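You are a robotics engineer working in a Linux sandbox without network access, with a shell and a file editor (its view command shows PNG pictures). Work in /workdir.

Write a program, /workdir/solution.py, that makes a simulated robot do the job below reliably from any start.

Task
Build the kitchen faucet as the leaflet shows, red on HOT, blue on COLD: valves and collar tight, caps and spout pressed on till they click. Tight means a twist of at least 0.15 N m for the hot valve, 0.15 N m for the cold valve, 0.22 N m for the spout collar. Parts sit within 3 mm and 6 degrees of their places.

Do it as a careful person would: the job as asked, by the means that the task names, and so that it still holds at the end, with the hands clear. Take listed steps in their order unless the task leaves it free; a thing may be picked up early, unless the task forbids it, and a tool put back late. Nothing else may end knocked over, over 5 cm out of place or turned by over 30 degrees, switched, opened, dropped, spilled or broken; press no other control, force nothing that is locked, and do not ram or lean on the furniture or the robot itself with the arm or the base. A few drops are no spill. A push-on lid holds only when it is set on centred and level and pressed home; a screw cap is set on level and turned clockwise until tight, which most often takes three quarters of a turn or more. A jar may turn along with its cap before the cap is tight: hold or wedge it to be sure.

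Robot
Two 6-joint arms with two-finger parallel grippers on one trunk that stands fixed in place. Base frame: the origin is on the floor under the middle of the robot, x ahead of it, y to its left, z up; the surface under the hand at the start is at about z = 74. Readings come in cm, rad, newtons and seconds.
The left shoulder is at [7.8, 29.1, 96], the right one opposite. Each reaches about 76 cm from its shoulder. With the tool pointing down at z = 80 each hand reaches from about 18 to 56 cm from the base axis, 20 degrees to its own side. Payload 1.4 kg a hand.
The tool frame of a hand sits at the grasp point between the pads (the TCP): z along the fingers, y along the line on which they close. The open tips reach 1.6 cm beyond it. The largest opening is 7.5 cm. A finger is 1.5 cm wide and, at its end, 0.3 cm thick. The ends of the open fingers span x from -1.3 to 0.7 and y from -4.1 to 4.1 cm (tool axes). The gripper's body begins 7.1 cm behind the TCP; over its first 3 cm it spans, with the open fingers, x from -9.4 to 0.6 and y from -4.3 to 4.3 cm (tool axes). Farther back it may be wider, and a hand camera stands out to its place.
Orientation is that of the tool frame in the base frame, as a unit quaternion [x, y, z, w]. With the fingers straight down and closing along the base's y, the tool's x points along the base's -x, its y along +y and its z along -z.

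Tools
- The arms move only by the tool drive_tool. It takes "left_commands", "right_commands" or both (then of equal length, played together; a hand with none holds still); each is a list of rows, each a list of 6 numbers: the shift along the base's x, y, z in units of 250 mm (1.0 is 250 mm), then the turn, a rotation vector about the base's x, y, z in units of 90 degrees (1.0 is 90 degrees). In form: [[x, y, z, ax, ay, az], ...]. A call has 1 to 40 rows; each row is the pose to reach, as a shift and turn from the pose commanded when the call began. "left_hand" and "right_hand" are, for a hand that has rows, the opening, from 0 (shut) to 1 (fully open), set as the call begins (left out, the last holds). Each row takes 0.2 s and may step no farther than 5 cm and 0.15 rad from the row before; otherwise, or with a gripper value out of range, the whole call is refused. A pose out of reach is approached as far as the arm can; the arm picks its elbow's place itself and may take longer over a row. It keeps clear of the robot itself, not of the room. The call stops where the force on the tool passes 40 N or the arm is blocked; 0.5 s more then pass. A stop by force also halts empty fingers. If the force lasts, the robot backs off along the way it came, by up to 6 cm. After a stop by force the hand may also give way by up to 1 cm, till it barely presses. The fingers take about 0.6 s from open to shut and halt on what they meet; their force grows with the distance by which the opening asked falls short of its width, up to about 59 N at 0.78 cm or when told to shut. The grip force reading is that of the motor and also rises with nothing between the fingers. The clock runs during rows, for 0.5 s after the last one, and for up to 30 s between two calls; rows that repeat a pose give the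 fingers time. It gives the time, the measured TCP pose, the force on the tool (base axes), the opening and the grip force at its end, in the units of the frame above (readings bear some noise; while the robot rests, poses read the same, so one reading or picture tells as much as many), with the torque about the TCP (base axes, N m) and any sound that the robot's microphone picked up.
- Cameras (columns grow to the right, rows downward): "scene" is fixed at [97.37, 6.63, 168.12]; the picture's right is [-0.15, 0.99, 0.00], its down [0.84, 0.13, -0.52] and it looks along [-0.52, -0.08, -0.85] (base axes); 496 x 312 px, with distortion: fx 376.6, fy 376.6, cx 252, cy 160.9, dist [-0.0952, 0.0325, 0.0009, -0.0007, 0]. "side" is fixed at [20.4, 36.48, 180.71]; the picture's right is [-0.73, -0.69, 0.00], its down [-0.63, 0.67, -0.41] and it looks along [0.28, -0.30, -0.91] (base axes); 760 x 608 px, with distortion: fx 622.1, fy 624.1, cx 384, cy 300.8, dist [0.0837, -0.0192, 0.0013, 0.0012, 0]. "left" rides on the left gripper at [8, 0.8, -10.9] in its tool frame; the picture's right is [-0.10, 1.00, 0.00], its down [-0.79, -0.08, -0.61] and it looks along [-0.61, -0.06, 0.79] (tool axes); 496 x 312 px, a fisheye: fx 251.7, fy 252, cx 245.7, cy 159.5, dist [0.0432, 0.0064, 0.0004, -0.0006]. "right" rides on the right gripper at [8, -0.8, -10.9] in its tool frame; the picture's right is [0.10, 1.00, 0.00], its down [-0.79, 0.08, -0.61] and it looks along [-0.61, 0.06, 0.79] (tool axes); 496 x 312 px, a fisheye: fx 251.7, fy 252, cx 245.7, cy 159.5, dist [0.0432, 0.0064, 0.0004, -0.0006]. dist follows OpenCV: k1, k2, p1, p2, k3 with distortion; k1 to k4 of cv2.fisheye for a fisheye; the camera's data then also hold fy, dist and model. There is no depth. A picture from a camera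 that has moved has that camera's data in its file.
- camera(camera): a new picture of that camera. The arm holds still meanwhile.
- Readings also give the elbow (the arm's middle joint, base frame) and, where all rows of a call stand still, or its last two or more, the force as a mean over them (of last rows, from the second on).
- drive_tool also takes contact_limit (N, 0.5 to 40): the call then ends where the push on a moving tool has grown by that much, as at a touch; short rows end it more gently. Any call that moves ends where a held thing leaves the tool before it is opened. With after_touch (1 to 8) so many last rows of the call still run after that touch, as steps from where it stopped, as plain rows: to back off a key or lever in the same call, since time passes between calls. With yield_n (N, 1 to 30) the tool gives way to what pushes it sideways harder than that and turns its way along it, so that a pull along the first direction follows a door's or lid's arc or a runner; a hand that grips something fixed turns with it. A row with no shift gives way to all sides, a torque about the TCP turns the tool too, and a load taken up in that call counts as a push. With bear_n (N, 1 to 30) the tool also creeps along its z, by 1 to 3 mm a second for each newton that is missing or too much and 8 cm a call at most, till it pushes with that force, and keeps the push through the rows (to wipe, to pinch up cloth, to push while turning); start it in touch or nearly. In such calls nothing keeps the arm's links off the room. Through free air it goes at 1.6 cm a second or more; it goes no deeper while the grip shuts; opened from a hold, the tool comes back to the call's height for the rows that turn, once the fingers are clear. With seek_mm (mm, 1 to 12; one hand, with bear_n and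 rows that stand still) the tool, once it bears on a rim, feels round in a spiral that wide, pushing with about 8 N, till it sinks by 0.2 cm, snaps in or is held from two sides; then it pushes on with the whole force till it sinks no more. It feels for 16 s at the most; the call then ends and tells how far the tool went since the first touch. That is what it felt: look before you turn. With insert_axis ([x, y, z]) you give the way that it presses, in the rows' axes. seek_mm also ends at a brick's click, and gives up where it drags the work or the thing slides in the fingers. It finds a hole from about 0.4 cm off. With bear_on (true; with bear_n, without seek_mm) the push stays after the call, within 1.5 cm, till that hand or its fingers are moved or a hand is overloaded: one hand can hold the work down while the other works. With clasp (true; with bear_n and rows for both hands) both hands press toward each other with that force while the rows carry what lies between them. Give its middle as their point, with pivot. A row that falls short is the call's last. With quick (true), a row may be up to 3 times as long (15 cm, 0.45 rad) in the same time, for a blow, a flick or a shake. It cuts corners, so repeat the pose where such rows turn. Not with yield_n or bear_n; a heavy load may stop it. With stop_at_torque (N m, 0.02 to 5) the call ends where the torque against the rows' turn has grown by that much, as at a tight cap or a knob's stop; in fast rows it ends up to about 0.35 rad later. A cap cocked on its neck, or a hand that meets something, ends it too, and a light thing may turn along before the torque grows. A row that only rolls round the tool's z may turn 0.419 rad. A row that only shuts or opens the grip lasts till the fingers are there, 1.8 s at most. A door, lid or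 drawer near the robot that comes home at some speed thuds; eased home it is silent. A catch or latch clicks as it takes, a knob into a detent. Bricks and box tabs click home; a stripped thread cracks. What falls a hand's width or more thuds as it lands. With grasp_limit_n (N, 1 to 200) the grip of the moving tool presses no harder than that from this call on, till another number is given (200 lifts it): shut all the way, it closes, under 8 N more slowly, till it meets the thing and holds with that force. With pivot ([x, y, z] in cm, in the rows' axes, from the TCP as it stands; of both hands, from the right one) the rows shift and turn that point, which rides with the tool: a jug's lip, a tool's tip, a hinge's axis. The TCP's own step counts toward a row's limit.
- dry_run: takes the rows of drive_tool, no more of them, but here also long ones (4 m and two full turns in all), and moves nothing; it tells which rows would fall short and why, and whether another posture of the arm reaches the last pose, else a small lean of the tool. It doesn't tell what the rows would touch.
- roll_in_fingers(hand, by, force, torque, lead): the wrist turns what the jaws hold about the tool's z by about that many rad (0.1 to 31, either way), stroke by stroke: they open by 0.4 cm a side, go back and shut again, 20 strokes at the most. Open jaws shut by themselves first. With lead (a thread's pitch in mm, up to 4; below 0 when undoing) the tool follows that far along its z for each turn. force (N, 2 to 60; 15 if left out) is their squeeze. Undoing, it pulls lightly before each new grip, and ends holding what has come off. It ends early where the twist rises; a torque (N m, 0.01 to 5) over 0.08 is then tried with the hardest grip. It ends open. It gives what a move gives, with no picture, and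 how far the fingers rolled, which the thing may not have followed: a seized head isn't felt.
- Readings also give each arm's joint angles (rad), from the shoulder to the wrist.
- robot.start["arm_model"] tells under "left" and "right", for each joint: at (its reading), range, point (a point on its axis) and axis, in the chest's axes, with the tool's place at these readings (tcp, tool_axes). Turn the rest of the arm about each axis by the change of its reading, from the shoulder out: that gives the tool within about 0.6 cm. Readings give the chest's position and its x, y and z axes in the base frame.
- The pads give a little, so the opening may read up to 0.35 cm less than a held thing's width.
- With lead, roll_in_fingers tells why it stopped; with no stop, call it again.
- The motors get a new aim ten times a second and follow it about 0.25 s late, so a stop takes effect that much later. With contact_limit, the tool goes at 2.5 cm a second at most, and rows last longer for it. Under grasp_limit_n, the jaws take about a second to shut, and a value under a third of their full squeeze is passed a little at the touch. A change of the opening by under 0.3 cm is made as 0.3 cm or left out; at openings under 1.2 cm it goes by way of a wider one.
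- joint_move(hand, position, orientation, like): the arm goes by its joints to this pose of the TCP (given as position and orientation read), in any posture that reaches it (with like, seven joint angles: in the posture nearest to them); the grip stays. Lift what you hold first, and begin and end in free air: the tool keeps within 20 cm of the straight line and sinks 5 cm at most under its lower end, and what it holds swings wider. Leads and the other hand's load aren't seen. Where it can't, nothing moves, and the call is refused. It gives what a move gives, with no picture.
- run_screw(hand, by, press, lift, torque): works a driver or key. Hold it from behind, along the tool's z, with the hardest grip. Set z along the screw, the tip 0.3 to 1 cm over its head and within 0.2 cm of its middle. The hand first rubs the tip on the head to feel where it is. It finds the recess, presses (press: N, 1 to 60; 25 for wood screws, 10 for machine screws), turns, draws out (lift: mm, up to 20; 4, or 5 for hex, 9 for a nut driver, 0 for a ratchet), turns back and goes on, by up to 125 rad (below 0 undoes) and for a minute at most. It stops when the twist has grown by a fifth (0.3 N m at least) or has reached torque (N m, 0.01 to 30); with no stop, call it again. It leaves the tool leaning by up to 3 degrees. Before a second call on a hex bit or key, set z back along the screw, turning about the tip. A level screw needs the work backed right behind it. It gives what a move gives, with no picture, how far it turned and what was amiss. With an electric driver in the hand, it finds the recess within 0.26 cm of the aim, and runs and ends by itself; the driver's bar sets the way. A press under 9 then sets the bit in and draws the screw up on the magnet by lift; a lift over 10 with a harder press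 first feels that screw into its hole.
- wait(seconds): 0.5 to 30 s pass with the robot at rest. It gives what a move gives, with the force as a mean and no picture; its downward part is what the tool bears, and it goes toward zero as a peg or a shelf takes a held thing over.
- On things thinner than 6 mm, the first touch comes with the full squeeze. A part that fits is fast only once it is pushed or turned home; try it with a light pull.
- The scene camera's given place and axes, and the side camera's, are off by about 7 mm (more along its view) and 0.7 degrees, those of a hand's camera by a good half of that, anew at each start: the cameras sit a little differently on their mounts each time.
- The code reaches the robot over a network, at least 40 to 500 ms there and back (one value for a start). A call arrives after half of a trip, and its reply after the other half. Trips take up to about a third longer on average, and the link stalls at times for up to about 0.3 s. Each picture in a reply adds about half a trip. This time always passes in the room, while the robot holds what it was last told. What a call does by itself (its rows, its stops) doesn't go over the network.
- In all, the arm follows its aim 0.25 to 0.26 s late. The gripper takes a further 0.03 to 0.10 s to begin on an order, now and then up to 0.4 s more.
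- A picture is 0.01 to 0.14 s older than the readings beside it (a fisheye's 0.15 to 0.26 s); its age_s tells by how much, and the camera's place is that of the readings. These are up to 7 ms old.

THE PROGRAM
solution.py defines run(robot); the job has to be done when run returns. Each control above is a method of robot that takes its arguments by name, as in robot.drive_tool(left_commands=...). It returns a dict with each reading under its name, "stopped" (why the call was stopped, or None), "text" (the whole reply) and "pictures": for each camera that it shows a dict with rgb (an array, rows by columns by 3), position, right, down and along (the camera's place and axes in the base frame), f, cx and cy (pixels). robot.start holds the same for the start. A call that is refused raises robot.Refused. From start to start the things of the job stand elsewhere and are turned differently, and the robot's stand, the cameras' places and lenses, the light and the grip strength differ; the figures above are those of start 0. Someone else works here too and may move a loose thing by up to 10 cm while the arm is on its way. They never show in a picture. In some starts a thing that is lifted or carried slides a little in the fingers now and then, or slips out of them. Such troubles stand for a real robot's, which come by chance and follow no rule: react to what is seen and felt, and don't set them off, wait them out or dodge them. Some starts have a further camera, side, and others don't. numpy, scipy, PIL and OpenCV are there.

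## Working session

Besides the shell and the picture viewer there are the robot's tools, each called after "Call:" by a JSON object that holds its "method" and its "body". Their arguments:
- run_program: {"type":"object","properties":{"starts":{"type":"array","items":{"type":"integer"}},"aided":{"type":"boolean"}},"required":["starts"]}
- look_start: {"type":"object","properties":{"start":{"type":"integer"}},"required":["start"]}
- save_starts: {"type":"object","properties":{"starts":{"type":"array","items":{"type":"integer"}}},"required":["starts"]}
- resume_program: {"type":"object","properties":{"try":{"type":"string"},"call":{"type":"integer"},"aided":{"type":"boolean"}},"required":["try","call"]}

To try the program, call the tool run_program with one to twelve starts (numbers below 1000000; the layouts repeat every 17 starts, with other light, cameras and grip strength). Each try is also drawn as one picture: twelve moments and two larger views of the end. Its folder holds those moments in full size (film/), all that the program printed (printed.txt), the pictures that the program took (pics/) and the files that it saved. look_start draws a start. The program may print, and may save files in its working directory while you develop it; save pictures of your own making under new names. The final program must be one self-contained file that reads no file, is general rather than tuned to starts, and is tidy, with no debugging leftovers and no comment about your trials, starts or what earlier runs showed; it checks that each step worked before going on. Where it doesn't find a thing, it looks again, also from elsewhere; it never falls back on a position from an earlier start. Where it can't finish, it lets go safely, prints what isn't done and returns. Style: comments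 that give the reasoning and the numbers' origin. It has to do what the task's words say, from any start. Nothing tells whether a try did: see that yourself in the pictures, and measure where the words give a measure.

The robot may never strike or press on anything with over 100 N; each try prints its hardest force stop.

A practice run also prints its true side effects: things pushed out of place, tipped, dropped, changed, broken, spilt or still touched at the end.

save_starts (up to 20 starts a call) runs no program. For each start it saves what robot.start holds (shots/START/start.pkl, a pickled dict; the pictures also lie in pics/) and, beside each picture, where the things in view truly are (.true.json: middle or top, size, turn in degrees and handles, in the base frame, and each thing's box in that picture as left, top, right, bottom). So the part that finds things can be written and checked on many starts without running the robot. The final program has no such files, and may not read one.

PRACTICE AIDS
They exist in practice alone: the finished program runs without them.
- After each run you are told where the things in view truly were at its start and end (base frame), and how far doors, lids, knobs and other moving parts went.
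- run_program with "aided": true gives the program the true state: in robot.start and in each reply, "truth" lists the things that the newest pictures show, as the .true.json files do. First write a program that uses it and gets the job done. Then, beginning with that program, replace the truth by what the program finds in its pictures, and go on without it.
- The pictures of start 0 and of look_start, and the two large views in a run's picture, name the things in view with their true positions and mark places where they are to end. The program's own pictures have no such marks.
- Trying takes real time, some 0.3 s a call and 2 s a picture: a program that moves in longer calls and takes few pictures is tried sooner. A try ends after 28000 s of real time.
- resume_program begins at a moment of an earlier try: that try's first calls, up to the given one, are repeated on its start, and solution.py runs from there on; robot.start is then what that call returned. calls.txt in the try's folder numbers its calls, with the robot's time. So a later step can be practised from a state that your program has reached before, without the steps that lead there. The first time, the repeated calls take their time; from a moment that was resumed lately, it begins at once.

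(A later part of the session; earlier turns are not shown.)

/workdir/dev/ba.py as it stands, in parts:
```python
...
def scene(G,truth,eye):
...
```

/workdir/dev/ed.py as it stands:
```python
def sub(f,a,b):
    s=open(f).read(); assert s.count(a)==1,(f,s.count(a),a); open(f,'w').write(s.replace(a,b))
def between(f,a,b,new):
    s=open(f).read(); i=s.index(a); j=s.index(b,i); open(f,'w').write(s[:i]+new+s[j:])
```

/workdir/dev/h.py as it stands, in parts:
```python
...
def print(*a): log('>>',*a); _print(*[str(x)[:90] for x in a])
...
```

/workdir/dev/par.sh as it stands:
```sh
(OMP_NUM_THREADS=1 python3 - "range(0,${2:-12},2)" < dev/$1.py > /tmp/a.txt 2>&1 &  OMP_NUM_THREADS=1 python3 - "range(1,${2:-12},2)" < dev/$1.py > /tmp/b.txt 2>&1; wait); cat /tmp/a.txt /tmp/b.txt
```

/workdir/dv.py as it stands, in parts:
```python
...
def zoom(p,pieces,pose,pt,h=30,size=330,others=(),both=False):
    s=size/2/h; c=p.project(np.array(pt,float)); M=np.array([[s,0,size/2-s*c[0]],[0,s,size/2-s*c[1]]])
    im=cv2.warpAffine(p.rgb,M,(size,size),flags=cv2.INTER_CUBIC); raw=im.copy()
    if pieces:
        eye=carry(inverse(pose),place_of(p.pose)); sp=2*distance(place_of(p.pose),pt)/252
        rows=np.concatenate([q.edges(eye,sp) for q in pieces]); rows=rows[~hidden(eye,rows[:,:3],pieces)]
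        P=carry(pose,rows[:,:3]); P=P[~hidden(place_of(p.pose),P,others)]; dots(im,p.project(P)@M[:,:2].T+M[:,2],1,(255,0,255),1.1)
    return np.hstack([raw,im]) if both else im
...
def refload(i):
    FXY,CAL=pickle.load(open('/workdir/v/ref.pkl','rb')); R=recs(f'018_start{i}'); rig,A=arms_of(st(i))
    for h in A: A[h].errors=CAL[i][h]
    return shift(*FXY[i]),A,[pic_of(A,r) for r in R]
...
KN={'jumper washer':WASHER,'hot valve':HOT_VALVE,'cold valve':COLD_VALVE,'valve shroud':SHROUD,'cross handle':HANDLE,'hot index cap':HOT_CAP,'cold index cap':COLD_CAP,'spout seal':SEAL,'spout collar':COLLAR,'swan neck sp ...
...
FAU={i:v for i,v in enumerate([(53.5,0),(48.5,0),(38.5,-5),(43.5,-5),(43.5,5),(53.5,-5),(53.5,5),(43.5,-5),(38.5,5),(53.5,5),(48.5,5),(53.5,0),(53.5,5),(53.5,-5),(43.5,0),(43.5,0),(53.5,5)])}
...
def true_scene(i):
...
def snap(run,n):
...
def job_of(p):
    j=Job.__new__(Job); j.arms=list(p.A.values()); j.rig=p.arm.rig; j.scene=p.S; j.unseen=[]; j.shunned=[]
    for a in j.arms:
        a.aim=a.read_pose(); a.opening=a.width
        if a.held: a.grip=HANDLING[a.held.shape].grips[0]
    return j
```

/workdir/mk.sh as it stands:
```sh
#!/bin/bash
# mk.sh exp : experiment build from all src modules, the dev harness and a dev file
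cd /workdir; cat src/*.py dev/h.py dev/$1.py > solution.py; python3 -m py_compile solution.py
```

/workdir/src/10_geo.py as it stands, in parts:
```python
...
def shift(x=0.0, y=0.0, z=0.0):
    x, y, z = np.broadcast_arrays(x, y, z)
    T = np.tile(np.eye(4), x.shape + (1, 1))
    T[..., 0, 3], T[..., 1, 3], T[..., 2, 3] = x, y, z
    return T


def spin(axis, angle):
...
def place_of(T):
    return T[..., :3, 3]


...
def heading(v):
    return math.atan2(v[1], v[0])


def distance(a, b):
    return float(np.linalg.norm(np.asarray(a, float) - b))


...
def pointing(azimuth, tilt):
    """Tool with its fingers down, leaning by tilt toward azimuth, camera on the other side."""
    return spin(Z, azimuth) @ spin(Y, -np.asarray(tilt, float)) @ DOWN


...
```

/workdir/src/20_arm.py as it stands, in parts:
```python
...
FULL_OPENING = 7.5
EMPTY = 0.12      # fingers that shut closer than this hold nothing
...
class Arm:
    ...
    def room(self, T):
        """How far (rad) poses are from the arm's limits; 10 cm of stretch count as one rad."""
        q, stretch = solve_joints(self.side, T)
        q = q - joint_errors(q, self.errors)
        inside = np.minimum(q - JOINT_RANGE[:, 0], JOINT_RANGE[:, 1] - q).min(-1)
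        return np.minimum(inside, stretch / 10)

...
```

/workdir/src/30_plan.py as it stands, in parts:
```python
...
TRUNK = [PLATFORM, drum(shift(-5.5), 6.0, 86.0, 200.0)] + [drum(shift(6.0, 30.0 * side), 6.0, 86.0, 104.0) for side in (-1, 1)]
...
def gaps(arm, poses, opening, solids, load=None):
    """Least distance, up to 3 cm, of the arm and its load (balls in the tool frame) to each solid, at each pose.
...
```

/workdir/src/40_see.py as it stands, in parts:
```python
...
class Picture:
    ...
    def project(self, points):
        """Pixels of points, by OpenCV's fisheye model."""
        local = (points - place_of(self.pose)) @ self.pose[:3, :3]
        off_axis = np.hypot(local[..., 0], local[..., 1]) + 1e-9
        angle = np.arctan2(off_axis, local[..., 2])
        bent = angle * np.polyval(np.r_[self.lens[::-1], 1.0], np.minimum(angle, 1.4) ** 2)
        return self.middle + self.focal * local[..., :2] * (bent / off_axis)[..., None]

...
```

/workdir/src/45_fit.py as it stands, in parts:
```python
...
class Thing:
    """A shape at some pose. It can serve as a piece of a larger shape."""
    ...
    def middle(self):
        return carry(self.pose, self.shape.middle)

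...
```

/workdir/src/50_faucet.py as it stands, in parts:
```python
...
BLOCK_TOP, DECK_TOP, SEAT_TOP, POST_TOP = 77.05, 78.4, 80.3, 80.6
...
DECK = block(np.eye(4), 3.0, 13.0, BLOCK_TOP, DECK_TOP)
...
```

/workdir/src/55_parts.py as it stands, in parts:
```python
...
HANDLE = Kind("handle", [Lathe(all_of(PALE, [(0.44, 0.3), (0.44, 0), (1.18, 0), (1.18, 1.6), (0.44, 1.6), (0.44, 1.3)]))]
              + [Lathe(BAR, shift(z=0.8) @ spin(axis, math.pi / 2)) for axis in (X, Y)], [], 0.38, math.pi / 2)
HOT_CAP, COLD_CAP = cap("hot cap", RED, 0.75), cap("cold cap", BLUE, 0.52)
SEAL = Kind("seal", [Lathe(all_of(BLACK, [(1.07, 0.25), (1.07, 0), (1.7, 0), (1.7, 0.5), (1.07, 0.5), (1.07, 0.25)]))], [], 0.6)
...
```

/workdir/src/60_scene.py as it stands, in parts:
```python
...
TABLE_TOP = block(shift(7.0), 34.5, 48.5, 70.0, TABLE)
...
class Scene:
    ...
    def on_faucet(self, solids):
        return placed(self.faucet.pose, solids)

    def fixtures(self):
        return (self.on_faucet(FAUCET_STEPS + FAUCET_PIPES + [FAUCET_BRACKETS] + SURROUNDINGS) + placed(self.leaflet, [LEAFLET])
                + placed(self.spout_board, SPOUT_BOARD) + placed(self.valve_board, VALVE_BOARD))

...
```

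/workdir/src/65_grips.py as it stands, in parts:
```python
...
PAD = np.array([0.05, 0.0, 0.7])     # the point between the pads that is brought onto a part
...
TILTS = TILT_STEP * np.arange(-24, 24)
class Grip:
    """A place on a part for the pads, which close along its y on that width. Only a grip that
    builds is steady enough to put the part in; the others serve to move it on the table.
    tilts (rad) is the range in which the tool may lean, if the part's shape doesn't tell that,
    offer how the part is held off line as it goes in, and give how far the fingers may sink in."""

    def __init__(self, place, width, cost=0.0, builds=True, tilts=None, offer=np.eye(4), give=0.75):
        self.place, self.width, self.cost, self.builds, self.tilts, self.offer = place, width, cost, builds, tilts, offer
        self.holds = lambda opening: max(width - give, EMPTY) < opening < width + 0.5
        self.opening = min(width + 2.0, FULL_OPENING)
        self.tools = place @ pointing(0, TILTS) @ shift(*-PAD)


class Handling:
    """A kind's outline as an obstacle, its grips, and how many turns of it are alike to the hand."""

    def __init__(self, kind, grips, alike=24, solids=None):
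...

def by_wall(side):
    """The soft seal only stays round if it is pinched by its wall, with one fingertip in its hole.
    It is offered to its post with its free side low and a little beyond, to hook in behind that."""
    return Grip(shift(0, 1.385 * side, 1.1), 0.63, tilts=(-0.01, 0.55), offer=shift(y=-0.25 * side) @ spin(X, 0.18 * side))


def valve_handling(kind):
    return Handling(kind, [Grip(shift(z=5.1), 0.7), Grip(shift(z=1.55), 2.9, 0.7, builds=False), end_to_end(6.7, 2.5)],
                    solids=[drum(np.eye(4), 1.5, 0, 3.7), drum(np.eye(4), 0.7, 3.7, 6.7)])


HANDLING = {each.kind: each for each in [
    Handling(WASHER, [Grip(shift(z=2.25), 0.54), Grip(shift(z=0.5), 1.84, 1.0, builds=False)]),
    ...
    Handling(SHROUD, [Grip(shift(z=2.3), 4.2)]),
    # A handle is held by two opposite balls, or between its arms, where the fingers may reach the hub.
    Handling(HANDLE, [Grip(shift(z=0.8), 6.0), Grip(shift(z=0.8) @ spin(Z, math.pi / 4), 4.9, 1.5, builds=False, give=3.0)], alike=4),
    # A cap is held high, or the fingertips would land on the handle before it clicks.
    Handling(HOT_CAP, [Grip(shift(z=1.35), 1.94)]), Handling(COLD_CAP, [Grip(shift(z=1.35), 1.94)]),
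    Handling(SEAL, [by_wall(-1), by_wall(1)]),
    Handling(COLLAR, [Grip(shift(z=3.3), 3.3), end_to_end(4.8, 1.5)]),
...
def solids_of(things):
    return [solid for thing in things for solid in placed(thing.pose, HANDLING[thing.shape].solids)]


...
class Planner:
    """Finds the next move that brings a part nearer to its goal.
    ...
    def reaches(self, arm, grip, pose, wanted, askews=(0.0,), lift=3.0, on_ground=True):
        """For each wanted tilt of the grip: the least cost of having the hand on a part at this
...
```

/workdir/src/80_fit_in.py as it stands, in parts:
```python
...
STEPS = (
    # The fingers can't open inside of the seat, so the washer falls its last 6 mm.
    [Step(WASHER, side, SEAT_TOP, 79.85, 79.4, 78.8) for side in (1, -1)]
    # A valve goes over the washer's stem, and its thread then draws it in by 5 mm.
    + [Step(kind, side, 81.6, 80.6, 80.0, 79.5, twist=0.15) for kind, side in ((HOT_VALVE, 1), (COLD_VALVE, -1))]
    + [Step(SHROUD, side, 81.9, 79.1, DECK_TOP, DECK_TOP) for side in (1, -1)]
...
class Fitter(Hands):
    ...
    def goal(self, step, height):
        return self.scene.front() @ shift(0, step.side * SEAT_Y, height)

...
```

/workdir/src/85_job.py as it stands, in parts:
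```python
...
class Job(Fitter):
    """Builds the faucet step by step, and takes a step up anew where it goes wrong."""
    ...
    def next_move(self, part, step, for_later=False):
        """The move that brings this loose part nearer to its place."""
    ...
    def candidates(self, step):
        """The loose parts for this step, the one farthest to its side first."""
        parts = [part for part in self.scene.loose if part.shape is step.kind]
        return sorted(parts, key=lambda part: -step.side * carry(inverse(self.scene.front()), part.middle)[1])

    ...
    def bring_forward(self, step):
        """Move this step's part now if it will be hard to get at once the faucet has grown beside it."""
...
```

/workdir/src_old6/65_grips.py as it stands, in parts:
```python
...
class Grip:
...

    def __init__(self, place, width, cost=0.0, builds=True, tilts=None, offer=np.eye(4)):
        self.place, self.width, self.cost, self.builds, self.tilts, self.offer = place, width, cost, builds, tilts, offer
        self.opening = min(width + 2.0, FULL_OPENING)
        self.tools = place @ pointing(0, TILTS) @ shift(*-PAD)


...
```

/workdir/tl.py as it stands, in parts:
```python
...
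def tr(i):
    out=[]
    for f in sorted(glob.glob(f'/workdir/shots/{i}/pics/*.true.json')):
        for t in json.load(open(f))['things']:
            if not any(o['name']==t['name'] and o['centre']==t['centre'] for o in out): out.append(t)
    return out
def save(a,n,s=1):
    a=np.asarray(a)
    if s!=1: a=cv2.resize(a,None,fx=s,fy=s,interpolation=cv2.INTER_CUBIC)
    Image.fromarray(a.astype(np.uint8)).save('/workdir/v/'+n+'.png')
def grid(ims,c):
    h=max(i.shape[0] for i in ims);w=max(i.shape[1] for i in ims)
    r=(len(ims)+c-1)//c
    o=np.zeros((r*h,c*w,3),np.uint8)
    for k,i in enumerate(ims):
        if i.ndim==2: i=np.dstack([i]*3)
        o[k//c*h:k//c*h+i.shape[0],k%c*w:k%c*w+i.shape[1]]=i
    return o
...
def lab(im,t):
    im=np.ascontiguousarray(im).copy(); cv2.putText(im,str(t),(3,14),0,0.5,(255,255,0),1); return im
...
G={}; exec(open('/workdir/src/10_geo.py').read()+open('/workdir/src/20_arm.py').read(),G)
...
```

```bash
cd /workdir && python3 - <<'E'
exec(open('dev/ed.py').read())
sub('src/65_grips.py','''    # A cap is held high, or the fingertips would land on the handle before it clicks.
    Handling(HOT_CAP, [Grip(shift(z=1.35), 1.94)]), Handling(COLD_CAP, [Grip(shift(z=1.35), 1.94)]),
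''','''    cap_handling(HOT_CAP), cap_handling(COLD_CAP),
''')
sub('src/65_grips.py','''HANDLING = {each''','''def cap_handling(kind):
    """A cap is put on held high, or the fingertips would land on the handle before it clicks."""
    return Handling(kind, [Grip(shift(z=1.35), 1.94), Grip(shift(z=0.5), 1.94, 0.5, builds=False)])


HANDLING = {each''')
E
python3 - <<'E'
from dv import *
for i in (1,9,11):
    S,A=true_scene(i)
    q=[q for q in S.loose if q.shape is SEAL][0]; print(i,q.pose.round(2)[:3].tolist(),[t for t in tr(i) if 'seal' in t['name']])
    for pose in (q.pose,shift(*q.middle[:2],74.0)):
        fixed=S.fixtures()+solids_of([o for o in S.loose if o is not q])+TRUNK+S.on_faucet([TABLE_TOP])
        pl=Planner(SEAL,S,{a:fixed for a in A.values()},[])
        for arm,g in pl.ways:
            c,t=pl.reaches(arm,g,pose,np.abs(TILTS-.4)<.7); print('  ',arm.name,c[np.abs(TILTS-.4)<.7].round(1))
print(TILTS[np.abs(TILTS-.4)<.7])
p=snap('027_start6',120); j=job_of(p); S=j.scene
for kind,z,flip in ((HOT_CAP,74.75,1),):
    q=Thing(kind,p.G@shift(41.7,-1.1,z)@spin(X,math.pi)@shift(*-kind.middle)); S.loose.append(q)
    step=[s for s in STEPS if s.kind is kind][-1]
    for k in range(4):
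        t=time.time(); m=j.next_move(q,step)
        print(kind.name,m.arm and m.arm.name,round(m.cost,1),None if m.rest is None else (place_of(m.rest),round(m.rest[2,2],1)),round(time.time()-t,1))
        if m.rest is None: break
        q.pose=m.rest
E
```

```text
1 [[1.0, 0.04, 0.01, 52.1], [-0.04, 1.0, 0.0, -17.0], [-0.01, -0.0, 1.0, 74.0]] [{'name': 'spout seal', 'centre': [52.1, -17.0, 74.2], 'size': [3.4, 3.4, 0.5], 'yaw': 128.0, 'tilt': 0, 'foot_top_z': [74.0, 74.5], 'box': [94, 184, 103, 196]}]
   left [ inf  inf  inf  inf  inf  inf  inf  inf 10.9 52.1 66.4]
   left [  inf   inf   inf   inf   inf   inf   inf   inf  58.9 136.7 262.9]
   right [13.3  0.6  0.3  0.3  0.3  0.3  0.3  0.3  0.3  0.9 56.9]
   right [  0.6   0.6   0.6   0.6   0.8   1.    1.6  15.9  22.1  29.  252.6]
   left [  inf   inf   inf   inf   inf   inf   inf   inf  10.6  53.6 160.1]
   left [  inf   inf   inf   inf   inf   inf   inf   inf  71.4 153.9 274.5]
   right [ 5.1  0.7  0.3  0.3  0.3  0.3  0.3  0.3  0.3  1.9 63.6]
   right [  0.6   0.6   0.5   0.6   0.7   0.9   1.4  19.7  14.2  84.7 272. ]
9 [[1.0, 0.03, 0.01, 64.6], [-0.03, 1.0, -0.01, 0.2], [-0.01, 0.01, 1.0, 74.0]] [{'name': 'spout seal', 'centre': [64.6, 0.2, 74.2], 'size': [3.4, 3.4, 0.5], 'yaw': 58.0, 'tilt': 0, 'foot_top_z': [74.0, 74.5]}]
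   left [  inf   inf   inf   inf   inf   inf   inf   inf  60.8 107.2  68.1]
   left [  inf   inf   inf   inf   inf   inf   inf   inf  51.2  51.6 140.6]
   right [ inf  inf  inf  inf  inf  inf  inf  inf  2.8  1.4 58.4]
   right [ inf  inf  inf  inf  inf  inf  inf  inf  1.4  8.9 62.7]
   left [  inf   inf   inf   inf   inf   inf   inf   inf  61.9 116.1  94.3]
   left [  inf   inf   inf   inf   inf   inf   inf   inf  53.2  76.  170.8]
   right [ inf  inf  inf  inf  inf  inf  inf  inf  1.6  2.1 60. ]
   right [ inf  inf  inf  inf  inf  inf  inf  inf  1.2  3.5 63.1]
11 [[1.0, 0.03, 0.05, 70.89], [-0.03, 0.99, -0.16, -34.27], [-0.05, 0.16, 0.99, 74.7]] [{'name': 'spout seal', 'centre': [70.9, -34.3, 74.9], 'size': [3.4, 3.4, 0.5], 'yaw': 156.0, 'tilt': 22, 'foot_top_z': [73.7, 76.0], 'box': [75, 222, 83, 231]}]
   left [inf inf inf inf inf inf inf inf inf inf inf]
   left [inf inf inf inf inf inf inf inf inf inf inf]
   right [ inf  inf  inf  inf  inf  inf  inf  inf  0.5  0.5 44.1]
   right [ inf  inf  inf  inf  inf  inf  inf  inf  1.1  0.5 43.5]
   left [inf inf inf inf inf inf inf inf inf inf inf]
   left [inf inf inf inf inf inf inf inf inf inf inf]
   right [ inf  inf  inf  inf  inf  inf  inf  inf  0.6  1.7 60. ]
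   right [  inf   inf   inf   inf   inf   inf   inf   inf   inf   inf 310.2]
[-0.26 -0.13  0.    0.13  0.26  0.39  0.52  0.65  0.79  0.92  1.05]
hot cap left 7.5 (array([38.54, 18.81, 74.97]), np.float64(0.0)) 4.2
hot cap left 2.9 None 1.4
```

```bash
cd /workdir && python3 - <<'E'
from dv import *
F,A,P=refload(11)
pt=np.array([70.9,-34.3,74.9]); ims=[]
for p in sorted(P,key=lambda p:distance(place_of(p.pose),pt)):
    uv=p.project(pt)
    if 0<uv[0]<496 and 0<uv[1]<312 and len(ims)<3: ims.append(lab(zoom(p,None,None,pt,h=45,size=330),str(p.n)))
r=cv2.imread(glob.glob('shots/11/pics/*scene.png')[0])[...,::-1]
ims.append(cv2.resize(r[190:270,40:120],(330,330),interpolation=cv2.INTER_CUBIC))
save(grid(ims,4),'s')
for i in range(17):
    print(i,[(t['name'][-6:],t['tilt'],np.round(np.array(t['centre'][:2])-FAU[i],0).tolist()) for t in tr(i) if t['name'] in KN and t['tilt'] not in (0,) ])
E
```

```text
0 [(' valve', 90, [16.0, 14.0]), (' valve', 90, [-24.0, 17.0]), ('collar', 90, [-14.0, 25.0]), (' spout', 1, [7.0, -36.0])]
1 [(' valve', 90, [-9.0, -1.0]), (' valve', 90, [-16.0, 24.0]), ('collar', 90, [-22.0, -11.0]), (' spout', 1, [-4.0, -35.0])]
2 [(' valve', 90, [-20.0, 20.0]), (' valve', 90, [9.0, 17.0]), ('collar', 90, [-14.0, -23.0]), (' spout', 1, [3.0, -34.0])]
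3 [(' valve', 90, [-20.0, 37.0]), (' valve', 90, [-25.0, 28.0]), ('collar', 90, [-19.0, 16.0]), (' spout', 1, [7.0, -28.0])]
4 [(' valve', 90, [18.0, 35.0]), (' valve', 90, [15.0, 6.0]), ('collar', 90, [12.0, 16.0]), (' spout', 1, [-4.0, -36.0])]
5 [(' valve', 90, [8.0, 37.0]), (' valve', 90, [-24.0, 35.0]), ('collar', 90, [-14.0, 1.0]), (' spout', 1, [14.0, -32.0])]
6 [('t seal', 20, [-25.0, -24.0]), (' valve', 90, [11.0, 32.0]), (' valve', 88, [-2.0, 21.0]), ('collar', 90, [-19.0, 22.0]), (' spout', 1, [-13.0, -32.0])]
7 [(' valve', 90, [-4.0, 19.0]), (' valve', 90, [-19.0, 38.0]), ('collar', 90, [-10.0, 2.0]), (' spout', 1, [8.0, -34.0])]
8 [(' valve', 90, [11.0, 31.0]), (' valve', 90, [4.0, 40.0]), ('collar', 90, [-8.0, 3.0]), (' spout', 1, [9.0, -32.0])]
9 [(' valve', 90, [-2.0, 39.0]), (' valve', 90, [-25.0, 27.0]), ('collar', 90, [-16.0, 5.0]), (' spout', 1, [-1.0, -35.0])]
10 [('t seal', 27, [11.0, -19.0]), (' valve', 90, [-2.0, 25.0]), (' valve', 88, [4.0, 20.0]), ('collar', 90, [-13.0, 4.0]), (' spout', 1, [9.0, -30.0])]
11 [('t seal', 22, [17.0, -34.0]), (' valve', 90, [-14.0, 32.0]), (' valve', 89, [12.0, 40.0]), ('collar', 90, [-18.0, -3.0]), (' spout', 1, [10.0, -30.0])]
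12 [(' valve', 90, [-11.0, 21.0]), (' valve', 90, [-22.0, 12.0]), ('collar', 90, [12.0, -19.0]), (' spout', 1, [-4.0, -36.0])]
13 [(' valve', 90, [10.0, -2.0]), (' valve', 90, [-25.0, 27.0]), ('collar', 90, [-10.0, 19.0]), (' spout', 1, [5.0, -36.0])]
14 [(' valve', 90, [10.0, 16.0]), (' valve', 90, [-19.0, 16.0]), ('collar', 90, [-22.0, 9.0]), (' spout', 1, [3.0, -36.0])]
15 [(' valve', 90, [16.0, 29.0]), (' valve', 90, [4.0, 23.0]), ('collar', 90, [-16.0, 14.0]), (' spout', 1, [11.0, -32.0])]
16 [(' valve', 90, [1.0, 40.0]), (' valve', 90, [-24.0, 15.0]), ('collar', 90, [-14.0, 10.0]), (' spout', 1, [3.0, -34.0])]
```

View /workdir/v/s.png

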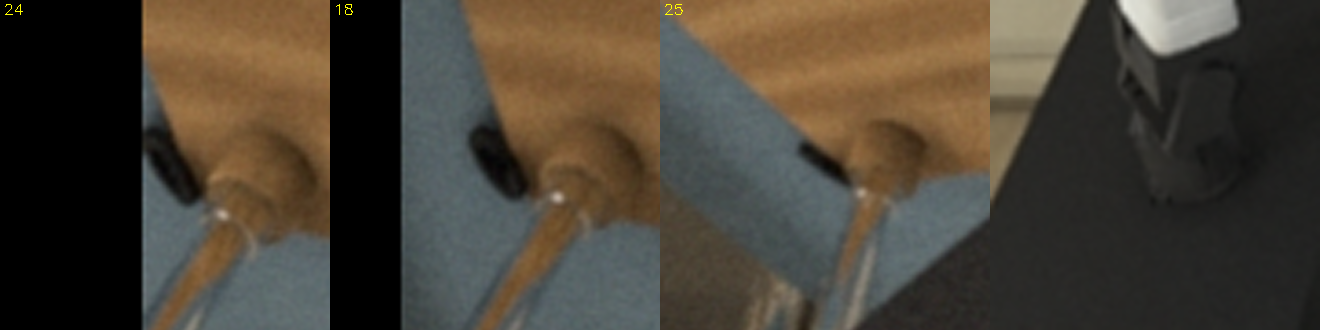

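```bash
cd /workdir; grep -h -i "take .*width\|next_move seal" runs/02[3-7]_start*/log.txt | grep -A1 "next_move seal" | grep -v "^--" | cut -c1-170 | tail -30
```

```text
[7 14s]    next_move seal right grip 0 cost 0.3 tilt 0>10 from [ 37.58 -37.57  74.23] rest None
[19 30s]    take pic 3 0.66/113 0.69/113 0.68/117 width 0.78 force 56.7 hold [-0.02  1.39  1.87]
[0 0s]    next_move seal left grip 1 cost 0.1 tilt 8>13 from [24.26 -2.16 74.39] rest None
[7 13s]    next_move seal left grip 1 cost 0.2 tilt 0>10 from [24.39 -2.42 74.26] rest None
[18 30s]    take pic 3 0.82/114 0.60/92 0.69/119 width 0.82 force 56.3 hold [-0.06 -1.38  1.99]
[0 0s]    next_move seal right grip 1 cost 0.8 tilt 22>25 from [ 62.05 -30.09  75.18] rest None
[0 0s]    next_move seal right grip 1 cost 0.8 tilt 22>25 from [ 62.05 -30.09  75.18] rest None
[7 14s]    next_move seal right grip 1 cost 0.8 tilt 22>25 from [ 62.01 -30.15  75.16] rest None
[20 35s]    take pic 3 0.77/93 0.73/112 0.69/121 width 0.65 force 59.1 hold [ 0.6  -1.38  1.71]
[0 0s]    next_move seal left grip 0 cost 0.9 tilt 14>25 from [ 29.1  -19.52  74.67] rest None
[7 18s]    next_move seal left grip 1 cost 0.6 tilt 32>25 from [ 29.02 -19.73  74.92] rest None
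[14 35s]    take pic 3 0.63/114 0.66/118 0.70/117 width 0.65 force 53.1 hold [ 0.71 -1.38  1.75]
[112 179s]    next_move seal right grip 0 cost 0.8 tilt 22>25 from [ 54.23 -18.93  74.2 ] rest None
[126 208s]    take pic 39 0.57/86 0.63/87 0.64/90 width 0.43 force 58.8 hold [ 0.68 -0.    2.88]
[87 124s]    next_move seal right grip 1 cost 0.3 tilt 0>10 from [ 49.25 -22.08  74.21] rest None
[101 177s]    take pic 31 0.58/86 0.63/87 0.63/91 width 0.43 force 56.8 hold [ 0.44 -0.    2.93]
[1392 2201s]    next_move seal right grip 1 cost 0.3 tilt 0>10 from [ 49.25 -22.08  74.21] rest None
[1400 2216s]    next_move seal right grip 1 cost 0.4 tilt 7>13 from [ 49.36 -22.05  74.18] rest None
[1412 2234s]    take pic 241 0.72/115 0.76/114 0.70/122 width 0.78 force 56.9 hold [ 0.23 -1.38  1.82]
[963 1483s]    next_move seal right grip 0 cost 0.4 tilt 0>10 from [ 37.52 -37.58  74.19] rest None
[970 1500s]    next_move seal right grip 0 cost 0.3 tilt 0>10 from [ 37.6  -37.64  74.22] rest None
[983 1517s]    take pic 179 0.67/91 0.73/117 0.64/116 width 0.78 force 57.6 hold [0.09 1.38 1.91]
[147 271s]    next_move seal right grip 1 cost 0.8 tilt 22>25 from [ 62.06 -30.1   75.15] rest None
[161 300s]    take pic 46 0.62/86 0.66/87 0.68/88 width 0.47 force 59.2 hold [ 0.9  -0.    2.77]
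[850 1426s]    next_move seal right grip 1 cost 0.8 tilt 22>25 from [ 62.06 -30.1   75.15] rest None
[857 1441s]    next_move seal right grip 1 cost 0.8 tilt 22>25 from [ 61.99 -30.21  75.18] rest None
[870 1462s]    take pic 149 0.73/111 0.76/92 0.70/118 width 0.65 force 59.4 hold [ 0.52 -1.38  1.66]
[752 1216s]    next_move seal right grip 0 cost 0.2 tilt 8>13 from [ 25.49 -24.02  74.32] rest None
[759 1234s]    next_move seal right grip 0 cost 0.3 tilt 0>10 from [ 25.71 -23.61  74.23] rest None
[772 1253s]    take pic 134 0.74/113 0.79/114 0.75/123 width 0.73 force 55.6 hold [-0.06  1.39  1.76]
```

```bash
cd /workdir && python3 - <<'E'
exec(open('dev/ed.py').read())
between('src/65_grips.py','def by_wall(side):','def valve_handling','''def by_wall(side, builds):
    """The soft seal only stays round if it is pinched by its wall, with one fingertip in its hole.
    It is offered to its post with its free side low and a little beyond, to hook in behind that.
    A hand that leans far reaches farther, but can't do this."""
    return Grip(shift(0, 1.385 * side, 1.1), 0.63, builds=builds, tilts=(-0.01, 0.55) if builds else (0.55, 0.95),
                offer=shift(y=-0.25 * side) @ spin(X, 0.18 * side))


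''')
sub('src/65_grips.py','[by_wall(-1), by_wall(1)]','[by_wall(side, builds) for builds in (True, False) for side in (-1, 1)]')
E
sed -n '/^def by_wall/,/^def valve_handling/p' src/65_grips.py
cat > dev/p4.py <<'E'
from dv import *
# whole plan for every layout with true places: cost of each step's moves in order
for i in eval(sys.argv[1]):
    S,A=true_scene(i); j=Job.__new__(Job); j.arms=list(A.values()); j.rig=j.arms[0].rig; j.scene=S; j.unseen=[]; j.shunned=[]; line=f'{i}: '
    class Stop(Exception): pass
    def fetch(step,for_later=False):
        global line
        part=j.candidates(step)[0]; m=j.next_move(part,step,for_later); line+=f'[fwd {step.name} {m.cost:.1f}] '; part.pose=m.rest; raise Stop
    j.fetch=fetch
    for step in STEPS:
        try: j.bring_forward(step)
        except Stop: pass
    for step in STEPS:
        part=j.candidates(step)[0]; cs=[]
        for k in range(4):
            m=j.next_move(part,step); cs.append(round(float(m.cost),1))
            if m.rest is None: break
            part.pose=m.rest
        S.loose.remove(part); S.built.append(Thing(step.kind,j.goal(step,step.seated)))
        if max(cs)>4 or len(cs)>2: line+=f'{step.name} {cs} | '
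    print(line,flush=True)
E
time sh dev/par.sh p4 17
```

```text
def by_wall(side, builds):
    """The soft seal only stays round if it is pinched by its wall, with one fingertip in its hole.
    It is offered to its post with its free side low and a little beyond, to hook in behind that.
    A hand that leans far reaches farther, but can't do this."""
    return Grip(shift(0, 1.385 * side, 1.1), 0.63, builds=builds, tilts=(-0.01, 0.55) if builds else (0.55, 0.95),
                offer=shift(y=-0.25 * side) @ spin(X, 0.18 * side))


def valve_handling(kind):
0: [fwd hot handle 31.1] hot valve [5.6, 1.9] | 
2: hot valve [6.5, 2.5, 0.0] | collar [6.1, 0.0] | 
4: 
6: cold valve [5.1, 0.1] | 
8: 
10: 
12: cold valve [5.4, 0.1] | 
14: cold valve [4.3, 2.2] | 
16: 
1: 
3: cold valve [5.7, 2.4, 0.3] | 
5: [fwd cold cap 1.6] 
7: 
9: hot handle [5.6, 0.8] | seal [4.3, 0.6] | 
11: cold valve [6.5, 0.1] | 
13: hot valve [5.2, 1.9] | cold valve [4.3, 1.9] | 
15: cold valve [4.4, 0.0] | 
real	1m42.304s
user	3m12.076s
sys	0m0.275s
```

```bash
cd /workdir && ./lg 027 0 0 330 200 | head -50; python3 - <<'E'
from dv import *
S,A=true_scene(0)
q=[q for q in S.loose if q.shape is HANDLE and q.middle[0]>60][0]; print(q.middle,math.degrees(heading(q.pose[:,0])))
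others=[o for o in S.loose if o is not q]
names=['block','deck','p1','p2','p3','brk']+['sur']*4+['leaflet']+['sb']*3+['vb']*3
fixed=S.fixtures()+solids_of(others)+TRUNK+S.on_faucet([TABLE_TOP])
pl=Planner(HANDLE,S,{a:fixed for a in A.values()},[])
for arm,g in pl.ways:
    w=np.abs(TILTS-.5)<.8; c,t=pl.reaches(arm,g,q.pose,w); k=c.argmin(); print(arm.name,g.width,c[w].round(0))
    if np.isfinite(c[k]):
        gp=gaps(arm,t[k][None],g.opening,fixed)[0]; print('   ',round(math.degrees(TILTS[k])),round(math.degrees(heading(t[k][:,2]))),arm.room(t[k]).round(2),[(i,names[i] if i<len(names) else '',round(x,1)) for i,x in enumerate(gp) if x<1.2])
E
```

```text
[87 116s] survey 28 faucet [-0.54 0.03] True missing [] cpu 37
[87 116s] loose [('seal', 1.27), ('cold cap', 1.23), ('washer', 1.22), ('hot valve', 1.1), ('hot cap', 1.08), ('washer', 1.05), ('handle', 1.02), ('cold valve', 1.01), ('spout', 1.0), ('shroud', 0.9),
[87 116s] next_move washer left grip 0 cost 0.6 tilt 37>37 from [46.7 17.39 75.48] rest None
[87 116s] next_move hot valve left grip 0 cost 5.3 tilt 47>45 from [68.63 14.29 75.37] rest (([28.59, 8.25, 75.3 ]), )
[87 116s] next_move handle left grip 0 cost 35.5 tilt 53>52 from [63.33 2.62 74.86] rest None
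[87 116s] next_move handle left grip 0 cost 28.5 tilt 53>45 from [63.33 2.62 74.86] rest (([42.76, 38.98, 74. ]), )
[87 116s] next_move handle left grip 0 cost 28.5 tilt 53>45 from [63.33 2.62 74.86] rest (([42.76, 38.98, 74. ]), )
[96 158s] inspect SETBACK the handle isn't where it was
[96 158s] >> Setback: the handle isn't where it was
[112 179s] search pic 36 for ['handle'] near [63.33 2.62 74.86] {'reach': (12.85131548587664)} found [('handle', 0.87, [65.4, -6.7, 74.8])] truth [('cross handle', [33.1, -19.2, 74.8], 0), ('cross han
[112 179s] next_move handle right grip 1 cost 6.4 tilt 45>45 from [65.41 -6.67 74.77] rest (([35.39, 13.44, 74. ]), )
[112 179s] next_move hot cap right grip 0 cost 3.5 tilt 22>23 from [ 58.09 -18.87 74.73] rest (([35.39, 13.44, 74. ]), )
[112 179s] next_move seal right grip 0 cost 0.8 tilt 22>25 from [ 54.23 -18.93 74.2 ] rest None
[112 179s] STEP hot washer
[112 179s] next_move washer left grip 0 cost 0.0 tilt 15>15 from [49.02 32.14 75.42] rest None
[119 196s] inspect pic 38 1.06 0.57/86 0.63/87 moved [-0.09 -0.24 -0.06] err [ 0.03 -0.02 -0.04] tilt 0/0 true [49.6, 31.9, 75.4] yaw 157.0
[119 196s] next_move washer left grip 0 cost 0.0 tilt 15>15 from [48.92 31.89 75.36] rest None
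[126 208s] take pic 39 0.57/86 0.63/87 0.64/90 width 0.43 force 58.8 hold [ 0.68 -0. 2.88]
[132 218s] measure pic 41 d 0.13 off [ 0.03 -0.06] z 82.75 hold [ 0.66 -0.05 2.78] ['0.59/78 0.41/49', '0.57/78 0.40/49'] err [ 0.04 -0.01 0.15] tilt 0/0 true [53.5, 10.1, 84.0] yaw 127.0
[137 222s] measure pic 43 d 0.06 off [-0.04 0.04] z 81.18 hold [ 0.69 -0.03 2.73] ['0.40/77 0.55/48'] err [ 0.06 -0.01 0.18] tilt 0/0 true [53.4, 10.2, 82.4] yaw 127.0
[146 232s] sink 1.43 4.0 80.91/-1 80.83/-1 80.61/1 80.36/1 80.13/1 79.99/0 79.73/0 79.49/0 foot [-0.03 10.2 ]
[153 238s] check pic 45 True rating 0.79 ['0.52/28 0.41/16', '0.32/43 0.45/20', '0.16/92 0.40/62'] off [-0. 0.01 -0.01] err [ 0.09 -0.04 -0.01] tilt 0/0 true [53.4, 10.2, 80.2] yaw 128.0
[153 238s] STEP cold washer
[153 238s] next_move washer left grip 0 cost 0.6 tilt 37>37 from [46.7 17.39 75.48] rest None
[160 251s] inspect pic 47 1.06 0.54/86 0.66/87 moved [ 0.01 -0.28 -0.09] err [ 0.14 0.01 -0.01] tilt 0/0 true [47.2, 17.1, 75.4] yaw 38.0
[160 251s] next_move washer left grip 0 cost 0.6 tilt 37>37 from [46.71 17.11 75.39] rest None
[167 263s] take pic 48 0.54/86 0.66/87 0.60/91 width 0.46 force 58.7 hold [ 1.65 -0. 2.52]
[173 273s] measure pic 50 d 0.26 off [-0.44 0.25] z 82.46 hold [1.88 0.02 2.59] ['0.50/93 0.47/51', '0.52/91 0.47/51'] err [ 0.08 -0.01 0.16] tilt 1/1 true [53.0, -9.9, 83.7] yaw 8.0
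[178 277s] measure pic 52 d 0.07 off [-0.18 0.06] z 81.10 hold [1.88 0.07 2.55] ['0.47/93 0.54/50'] err [0.02 0.01 0.2 ] tilt 0/1 true [53.3, -10.1, 82.3] yaw 8.0
[190 290s] sink 1.56 4.0 80.96/-0 80.87/1 80.55/0 80.45/0 80.20/-0 79.99/0 79.72/1 79.61/0 79.51/1 79.49/0 79.15/0 foot [ 0.05 -10.1 ]
[197 296s] check pic 54 True rating 0.65 ['0.41/29 0.37/18', '0.35/31 0.37/18', '0.23/92 0.31/61'] off [-0.01 -0.04 0.08] err [-0. 0.01 0.08] tilt 0/0 true [53.5, -10.2, 80.2] yaw 8.0
[197 296s] STEP hot valve
[197 296s] next_move hot valve left grip 0 cost 5.3 tilt 47>45 from [68.63 14.29 75.37] rest (([28.59, 8.25, 75.3 ]), )
[204 314s] inspect pic 56 0.93 0.53/133 0.39/89 moved [-0.05 -0.11 -0.05] err [-0.01 -0.13 0.02] tilt 90/90 true [69.2, 14.2, 75.3] yaw 27.0
[204 314s] next_move hot valve left grip 0 cost 5.4 tilt 47>45 from [68.58 14.18 75.32] rest (([28.59, 8.25, 75.3 ]), )
[213 335s] take SETBACK the fingers didn't catch the hot valve
[213 335s] >> Setback: the fingers didn't catch the hot valve
[213 335s] STEP hot valve
[213 335s] next_move hot valve left grip 1 cost 6.2 tilt 38>37 from [68.58 14.18 75.32] rest (([30.93, 9.22, 75.3 ]), )
[219 349s] inspect pic 59 1.02 0.58/124 0.46/112 moved [-0.38 0.24 0.02] err [ 0.01 -0.09 0.04] tilt 90/90 true [68.8, 14.4, 75.3] yaw 0.0
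[219 349s] next_move hot valve left grip 1 cost 4.9 tilt 45>45 from [68.2 14.42 75.34] rest (([30.93, 9.22, 75.3 ]), )
[227 369s] take pic 60 0.57/124 0.46/112 0.43/102 width 2.93 force 58.6 hold [ 0.89 -0. -0.39]
[236 382s] sink 2.00 3.0 76.08/0 75.85/-1 75.71/-1 75.53/0 75.39/3 75.35/6 foot [-22.03 8.82]
[240 386s] set_down ok
[240 386s] next_move hot valve left grip 0 cost 2.2 tilt 30>60 from [30.87 5.43 75.3 ] rest None
[246 396s] inspect pic 62 1.15 0.59/144 0.57/133 moved [0.08 0.1 0.04] err [ 0.02 -0.08 0.04] tilt 90/90 true [31.5, 5.7, 75.3] yaw -91.0
[246 396s] next_move hot valve left grip 0 cost 2.2 tilt 23>68 from [30.95 5.54 75.34] rest None
[255 411s] take pic 63 0.57/135 0.57/145 0.55/172 width 0.7 force 59.2 hold [4.64 0. 2.71]
[261 423s] measure pic 65 d 0.54 off [-0.78 0.39] z 83.53 hold [4.81 0.12 2.27] ['0.30/160 0.38/102', '0.31/162 0.39/102'] err [ 0.04 -0.04 0.13] tilt 2/1 true [52.8, 10.5, 86.7] yaw 147.0
[266 427s] measure pic 67 d 0.11 off [-0.46 0.24] z 81.85 hold [4.77 0.06 2.22] ['0.31/163 0.35/101'] err [0.04 0.03 0.15] tilt 2/1 true [53.1, 10.3, 85.0] yaw 147.0
[63.7  2.5 74.8] -162.0
left 6.0 [ inf  inf  inf  inf  inf  inf  inf  inf  inf  27. 117. 247.]
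    52 -72 0.12 [(0, 'block', np.float64(-0.3)), (1, 'deck', np.float64(-0.0)), (37, '', np.float64(0.3))]
left 4.9 [ inf  inf  inf  inf  inf  inf  inf  43. 105. 165. 227. 354.]
    37 -27 0.12 [(0, 'block', np.float64(0.9)), (1, 'deck', np.float64(-0.2)), (2, 'p1', np.float64(-0.9)), (37, '', np.float64(0.7))]
right 6.0 [ inf  inf  inf  inf  inf  inf  inf  inf  56. 122. 186. 326.]
    45 18 0.15 [(0, 'block', np.float64(-0.8)), (1, 'deck', np.float64(-0.9)), (4, 'p3', np.float64(0.6)), (37, '', np.float64(0.7))]
right 4.9 [ inf  inf  inf  inf  inf  inf  inf  inf  inf 137. 216. 298.]
    52 63 0.15 [(0, 'block', np.float64(-2.7)), (1, 'deck', np.float64(-0.2)), (5, 'brk', np.float64(1.2)), (37, '', np.float64(0.3))]
```

```bash
cd /workdir && python3 - <<'E'
from dv import *
S,A=true_scene(0)
q=[q for q in S.loose if q.shape is HANDLE and q.middle[0]>60][0]; print(q.middle,math.degrees(heading(q.pose[:,0])))
others=[o for o in S.loose if o is not q]
names=['block','deck','p1','p2','p3','brk']+['sur']*4+['leaflet']+['sb']*3+['vb']*3
fixed=S.fixtures()+solids_of(others)+TRUNK+S.on_faucet([TABLE_TOP])
HANDLING[HANDLE]=Handling(HANDLE,[Grip(shift(-2.58,0,0.8)@spin(Z,a),1.24,tilts=(0,1.1)) for a in (-.4,0,.4)]+[Grip(shift(0,0,1.3),6)],alike=4)
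pl=Planner(HANDLE,S,{a:fixed for a in A.values()},[])
for dy in (0,):
  for arm,g in pl.ways:
    w=np.abs(TILTS-.5)<.8; c,t=pl.reaches(arm,g,q.pose,w); k=c.argmin(); print(arm.name,g.width,c[w].round(0))
    if np.isfinite(c[k]):
        gp=gaps(arm,t[k][None],g.opening,fixed)[0]; print('   ',round(math.degrees(TILTS[k])),round(math.degrees(heading(t[k][:,2]))),arm.room(t[k]).round(2),[(i,names[i] if i<len(names) else '',round(x,1)) for i,x in enumerate(gp) if x<1.2])
print(DECK.half,DECK.pose[:3,3],BLOCK_TOP)
E
```

```text
[63.7  2.5 74.8] -162.0
left 1.24 [ inf  inf  inf  inf  inf  inf  inf   2.   7.  65. 194. 316.]
    37 -5 0.22 [(0, 'block', np.float64(0.5)), (1, 'deck', np.float64(1.0)), (37, '', np.float64(0.7))]
left 1.24 [ inf  inf  inf  inf  inf  inf  inf  inf   2.   3.  92. 232.]
    45 -72 0.08 [(0, 'block', np.float64(0.6)), (37, '', np.float64(0.7))]
left 1.24 [ inf  inf  inf  inf  inf  inf  inf   1.   2.  41. 176. 346.]
    37 -49 0.18 [(0, 'block', np.float64(0.7)), (37, '', np.float64(0.7))]
left 6 [ inf  inf  inf  inf  inf  inf  inf  inf  inf  22. 104. 246.]
    52 -72 0.12 [(0, 'block', np.float64(-0.2)), (1, 'deck', np.float64(0.1)), (37, '', np.float64(0.3))]
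right 1.24 [ inf  inf  inf  inf  inf  inf  inf  inf   7.  65. 194. 316.]
    45 -5 0.17 [(0, 'block', np.float64(0.2)), (1, 'deck', np.float64(0.3)), (4, 'p3', np.float64(0.4)), (37, '', np.float64(0.7))]
right 1.24 [ inf  inf  inf  inf  inf  inf  inf   3.  23.  77. 202. 344.]
    37 18 0.12 [(0, 'block', np.float64(0.4)), (1, 'deck', np.float64(0.6)), (37, '', np.float64(0.7))]
right 1.24 [ inf  inf  inf  inf  inf  inf  inf  38.  98. 179. 272. 382.]
    37 41 0.12 [(0, 'block', np.float64(-0.1)), (1, 'deck', np.float64(-0.2)), (3, 'p2', np.float64(-0.1)), (37, '', np.float64(0.7))]
right 6 [ inf  inf  inf  inf  inf  inf  inf  inf  54. 118. 176. 307.]
    45 18 0.15 [(0, 'block', np.float64(-0.7)), (1, 'deck', np.float64(-0.9)), (4, 'p3', np.float64(0.6)), (37, '', np.float64(0.9))]
[ 3.   13.    0.68] [ 0.    0.   77.72] 77.05
```

```bash
cd /workdir && python3 - <<'E'
exec(open('dev/ed.py').read())
between('src/65_grips.py','    # A handle is held by two opposite balls','    cap_handling(HOT_CAP)','''    # A handle is held by two opposite balls; in a tight place, by the nearest one alone.
    Handling(HANDLE, [Grip(shift(z=0.8), 6.0)] + [Grip(shift(-2.58, 0, 0.8) @ spin(Z, turn), 1.24, 1.5, builds=False, tilts=(0.0, 1.1))
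                                                  for turn in (-0.35, 0.0, 0.35)], alike=4),
''')
sub('src/65_grips.py','''    tilts (rad) is the range in which the tool may lean, if the part's shape doesn't tell that,
    offer how the part is held off line as it goes in, and give how far the fingers may sink in."""''','''    tilts (rad) is the range in which the tool may lean, if the part's shape doesn't tell that,
    and offer is how the part is held off line as it goes in."""''')
sub('src/65_grips.py',', offer=np.eye(4), give=0.75):',', offer=np.eye(4)):')
sub('src/65_grips.py','''        self.holds = lambda opening: max(width - give, EMPTY) < opening < width + 0.5
        self.opening = min(width + 2.0, FULL_OPENING)
        self.tools = place @ pointing(0, TILTS) @ shift(*-PAD)
''','''        self.opening = min(width + 2.0, FULL_OPENING)
        self.tools = place @ pointing(0, TILTS) @ shift(*-PAD)

    def holds(self, opening):
        """Whether shut fingers with this opening have the part as meant; the pads give a little."""
        return max(self.width - 0.75, EMPTY) < opening < self.width + 0.5
''')
E
python3 - "[0,9]" < dev/p4.py; sed -n '/^def centred/,$p' src/75_hands.py | head -3; ./mk.sh g3
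```

```text
0: hot valve [5.6, 1.9] | hot handle [6.6, 1.0] | 
9: hot handle [4.8, 0.8] | seal [4.3, 0.6] | 
def centred(pose, grip):
    """A part's pose in the tool frame once the shutting fingers have centred it and, if it lay askew, squared it."""
    pad = carry(pose, place_of(grip.place))
```

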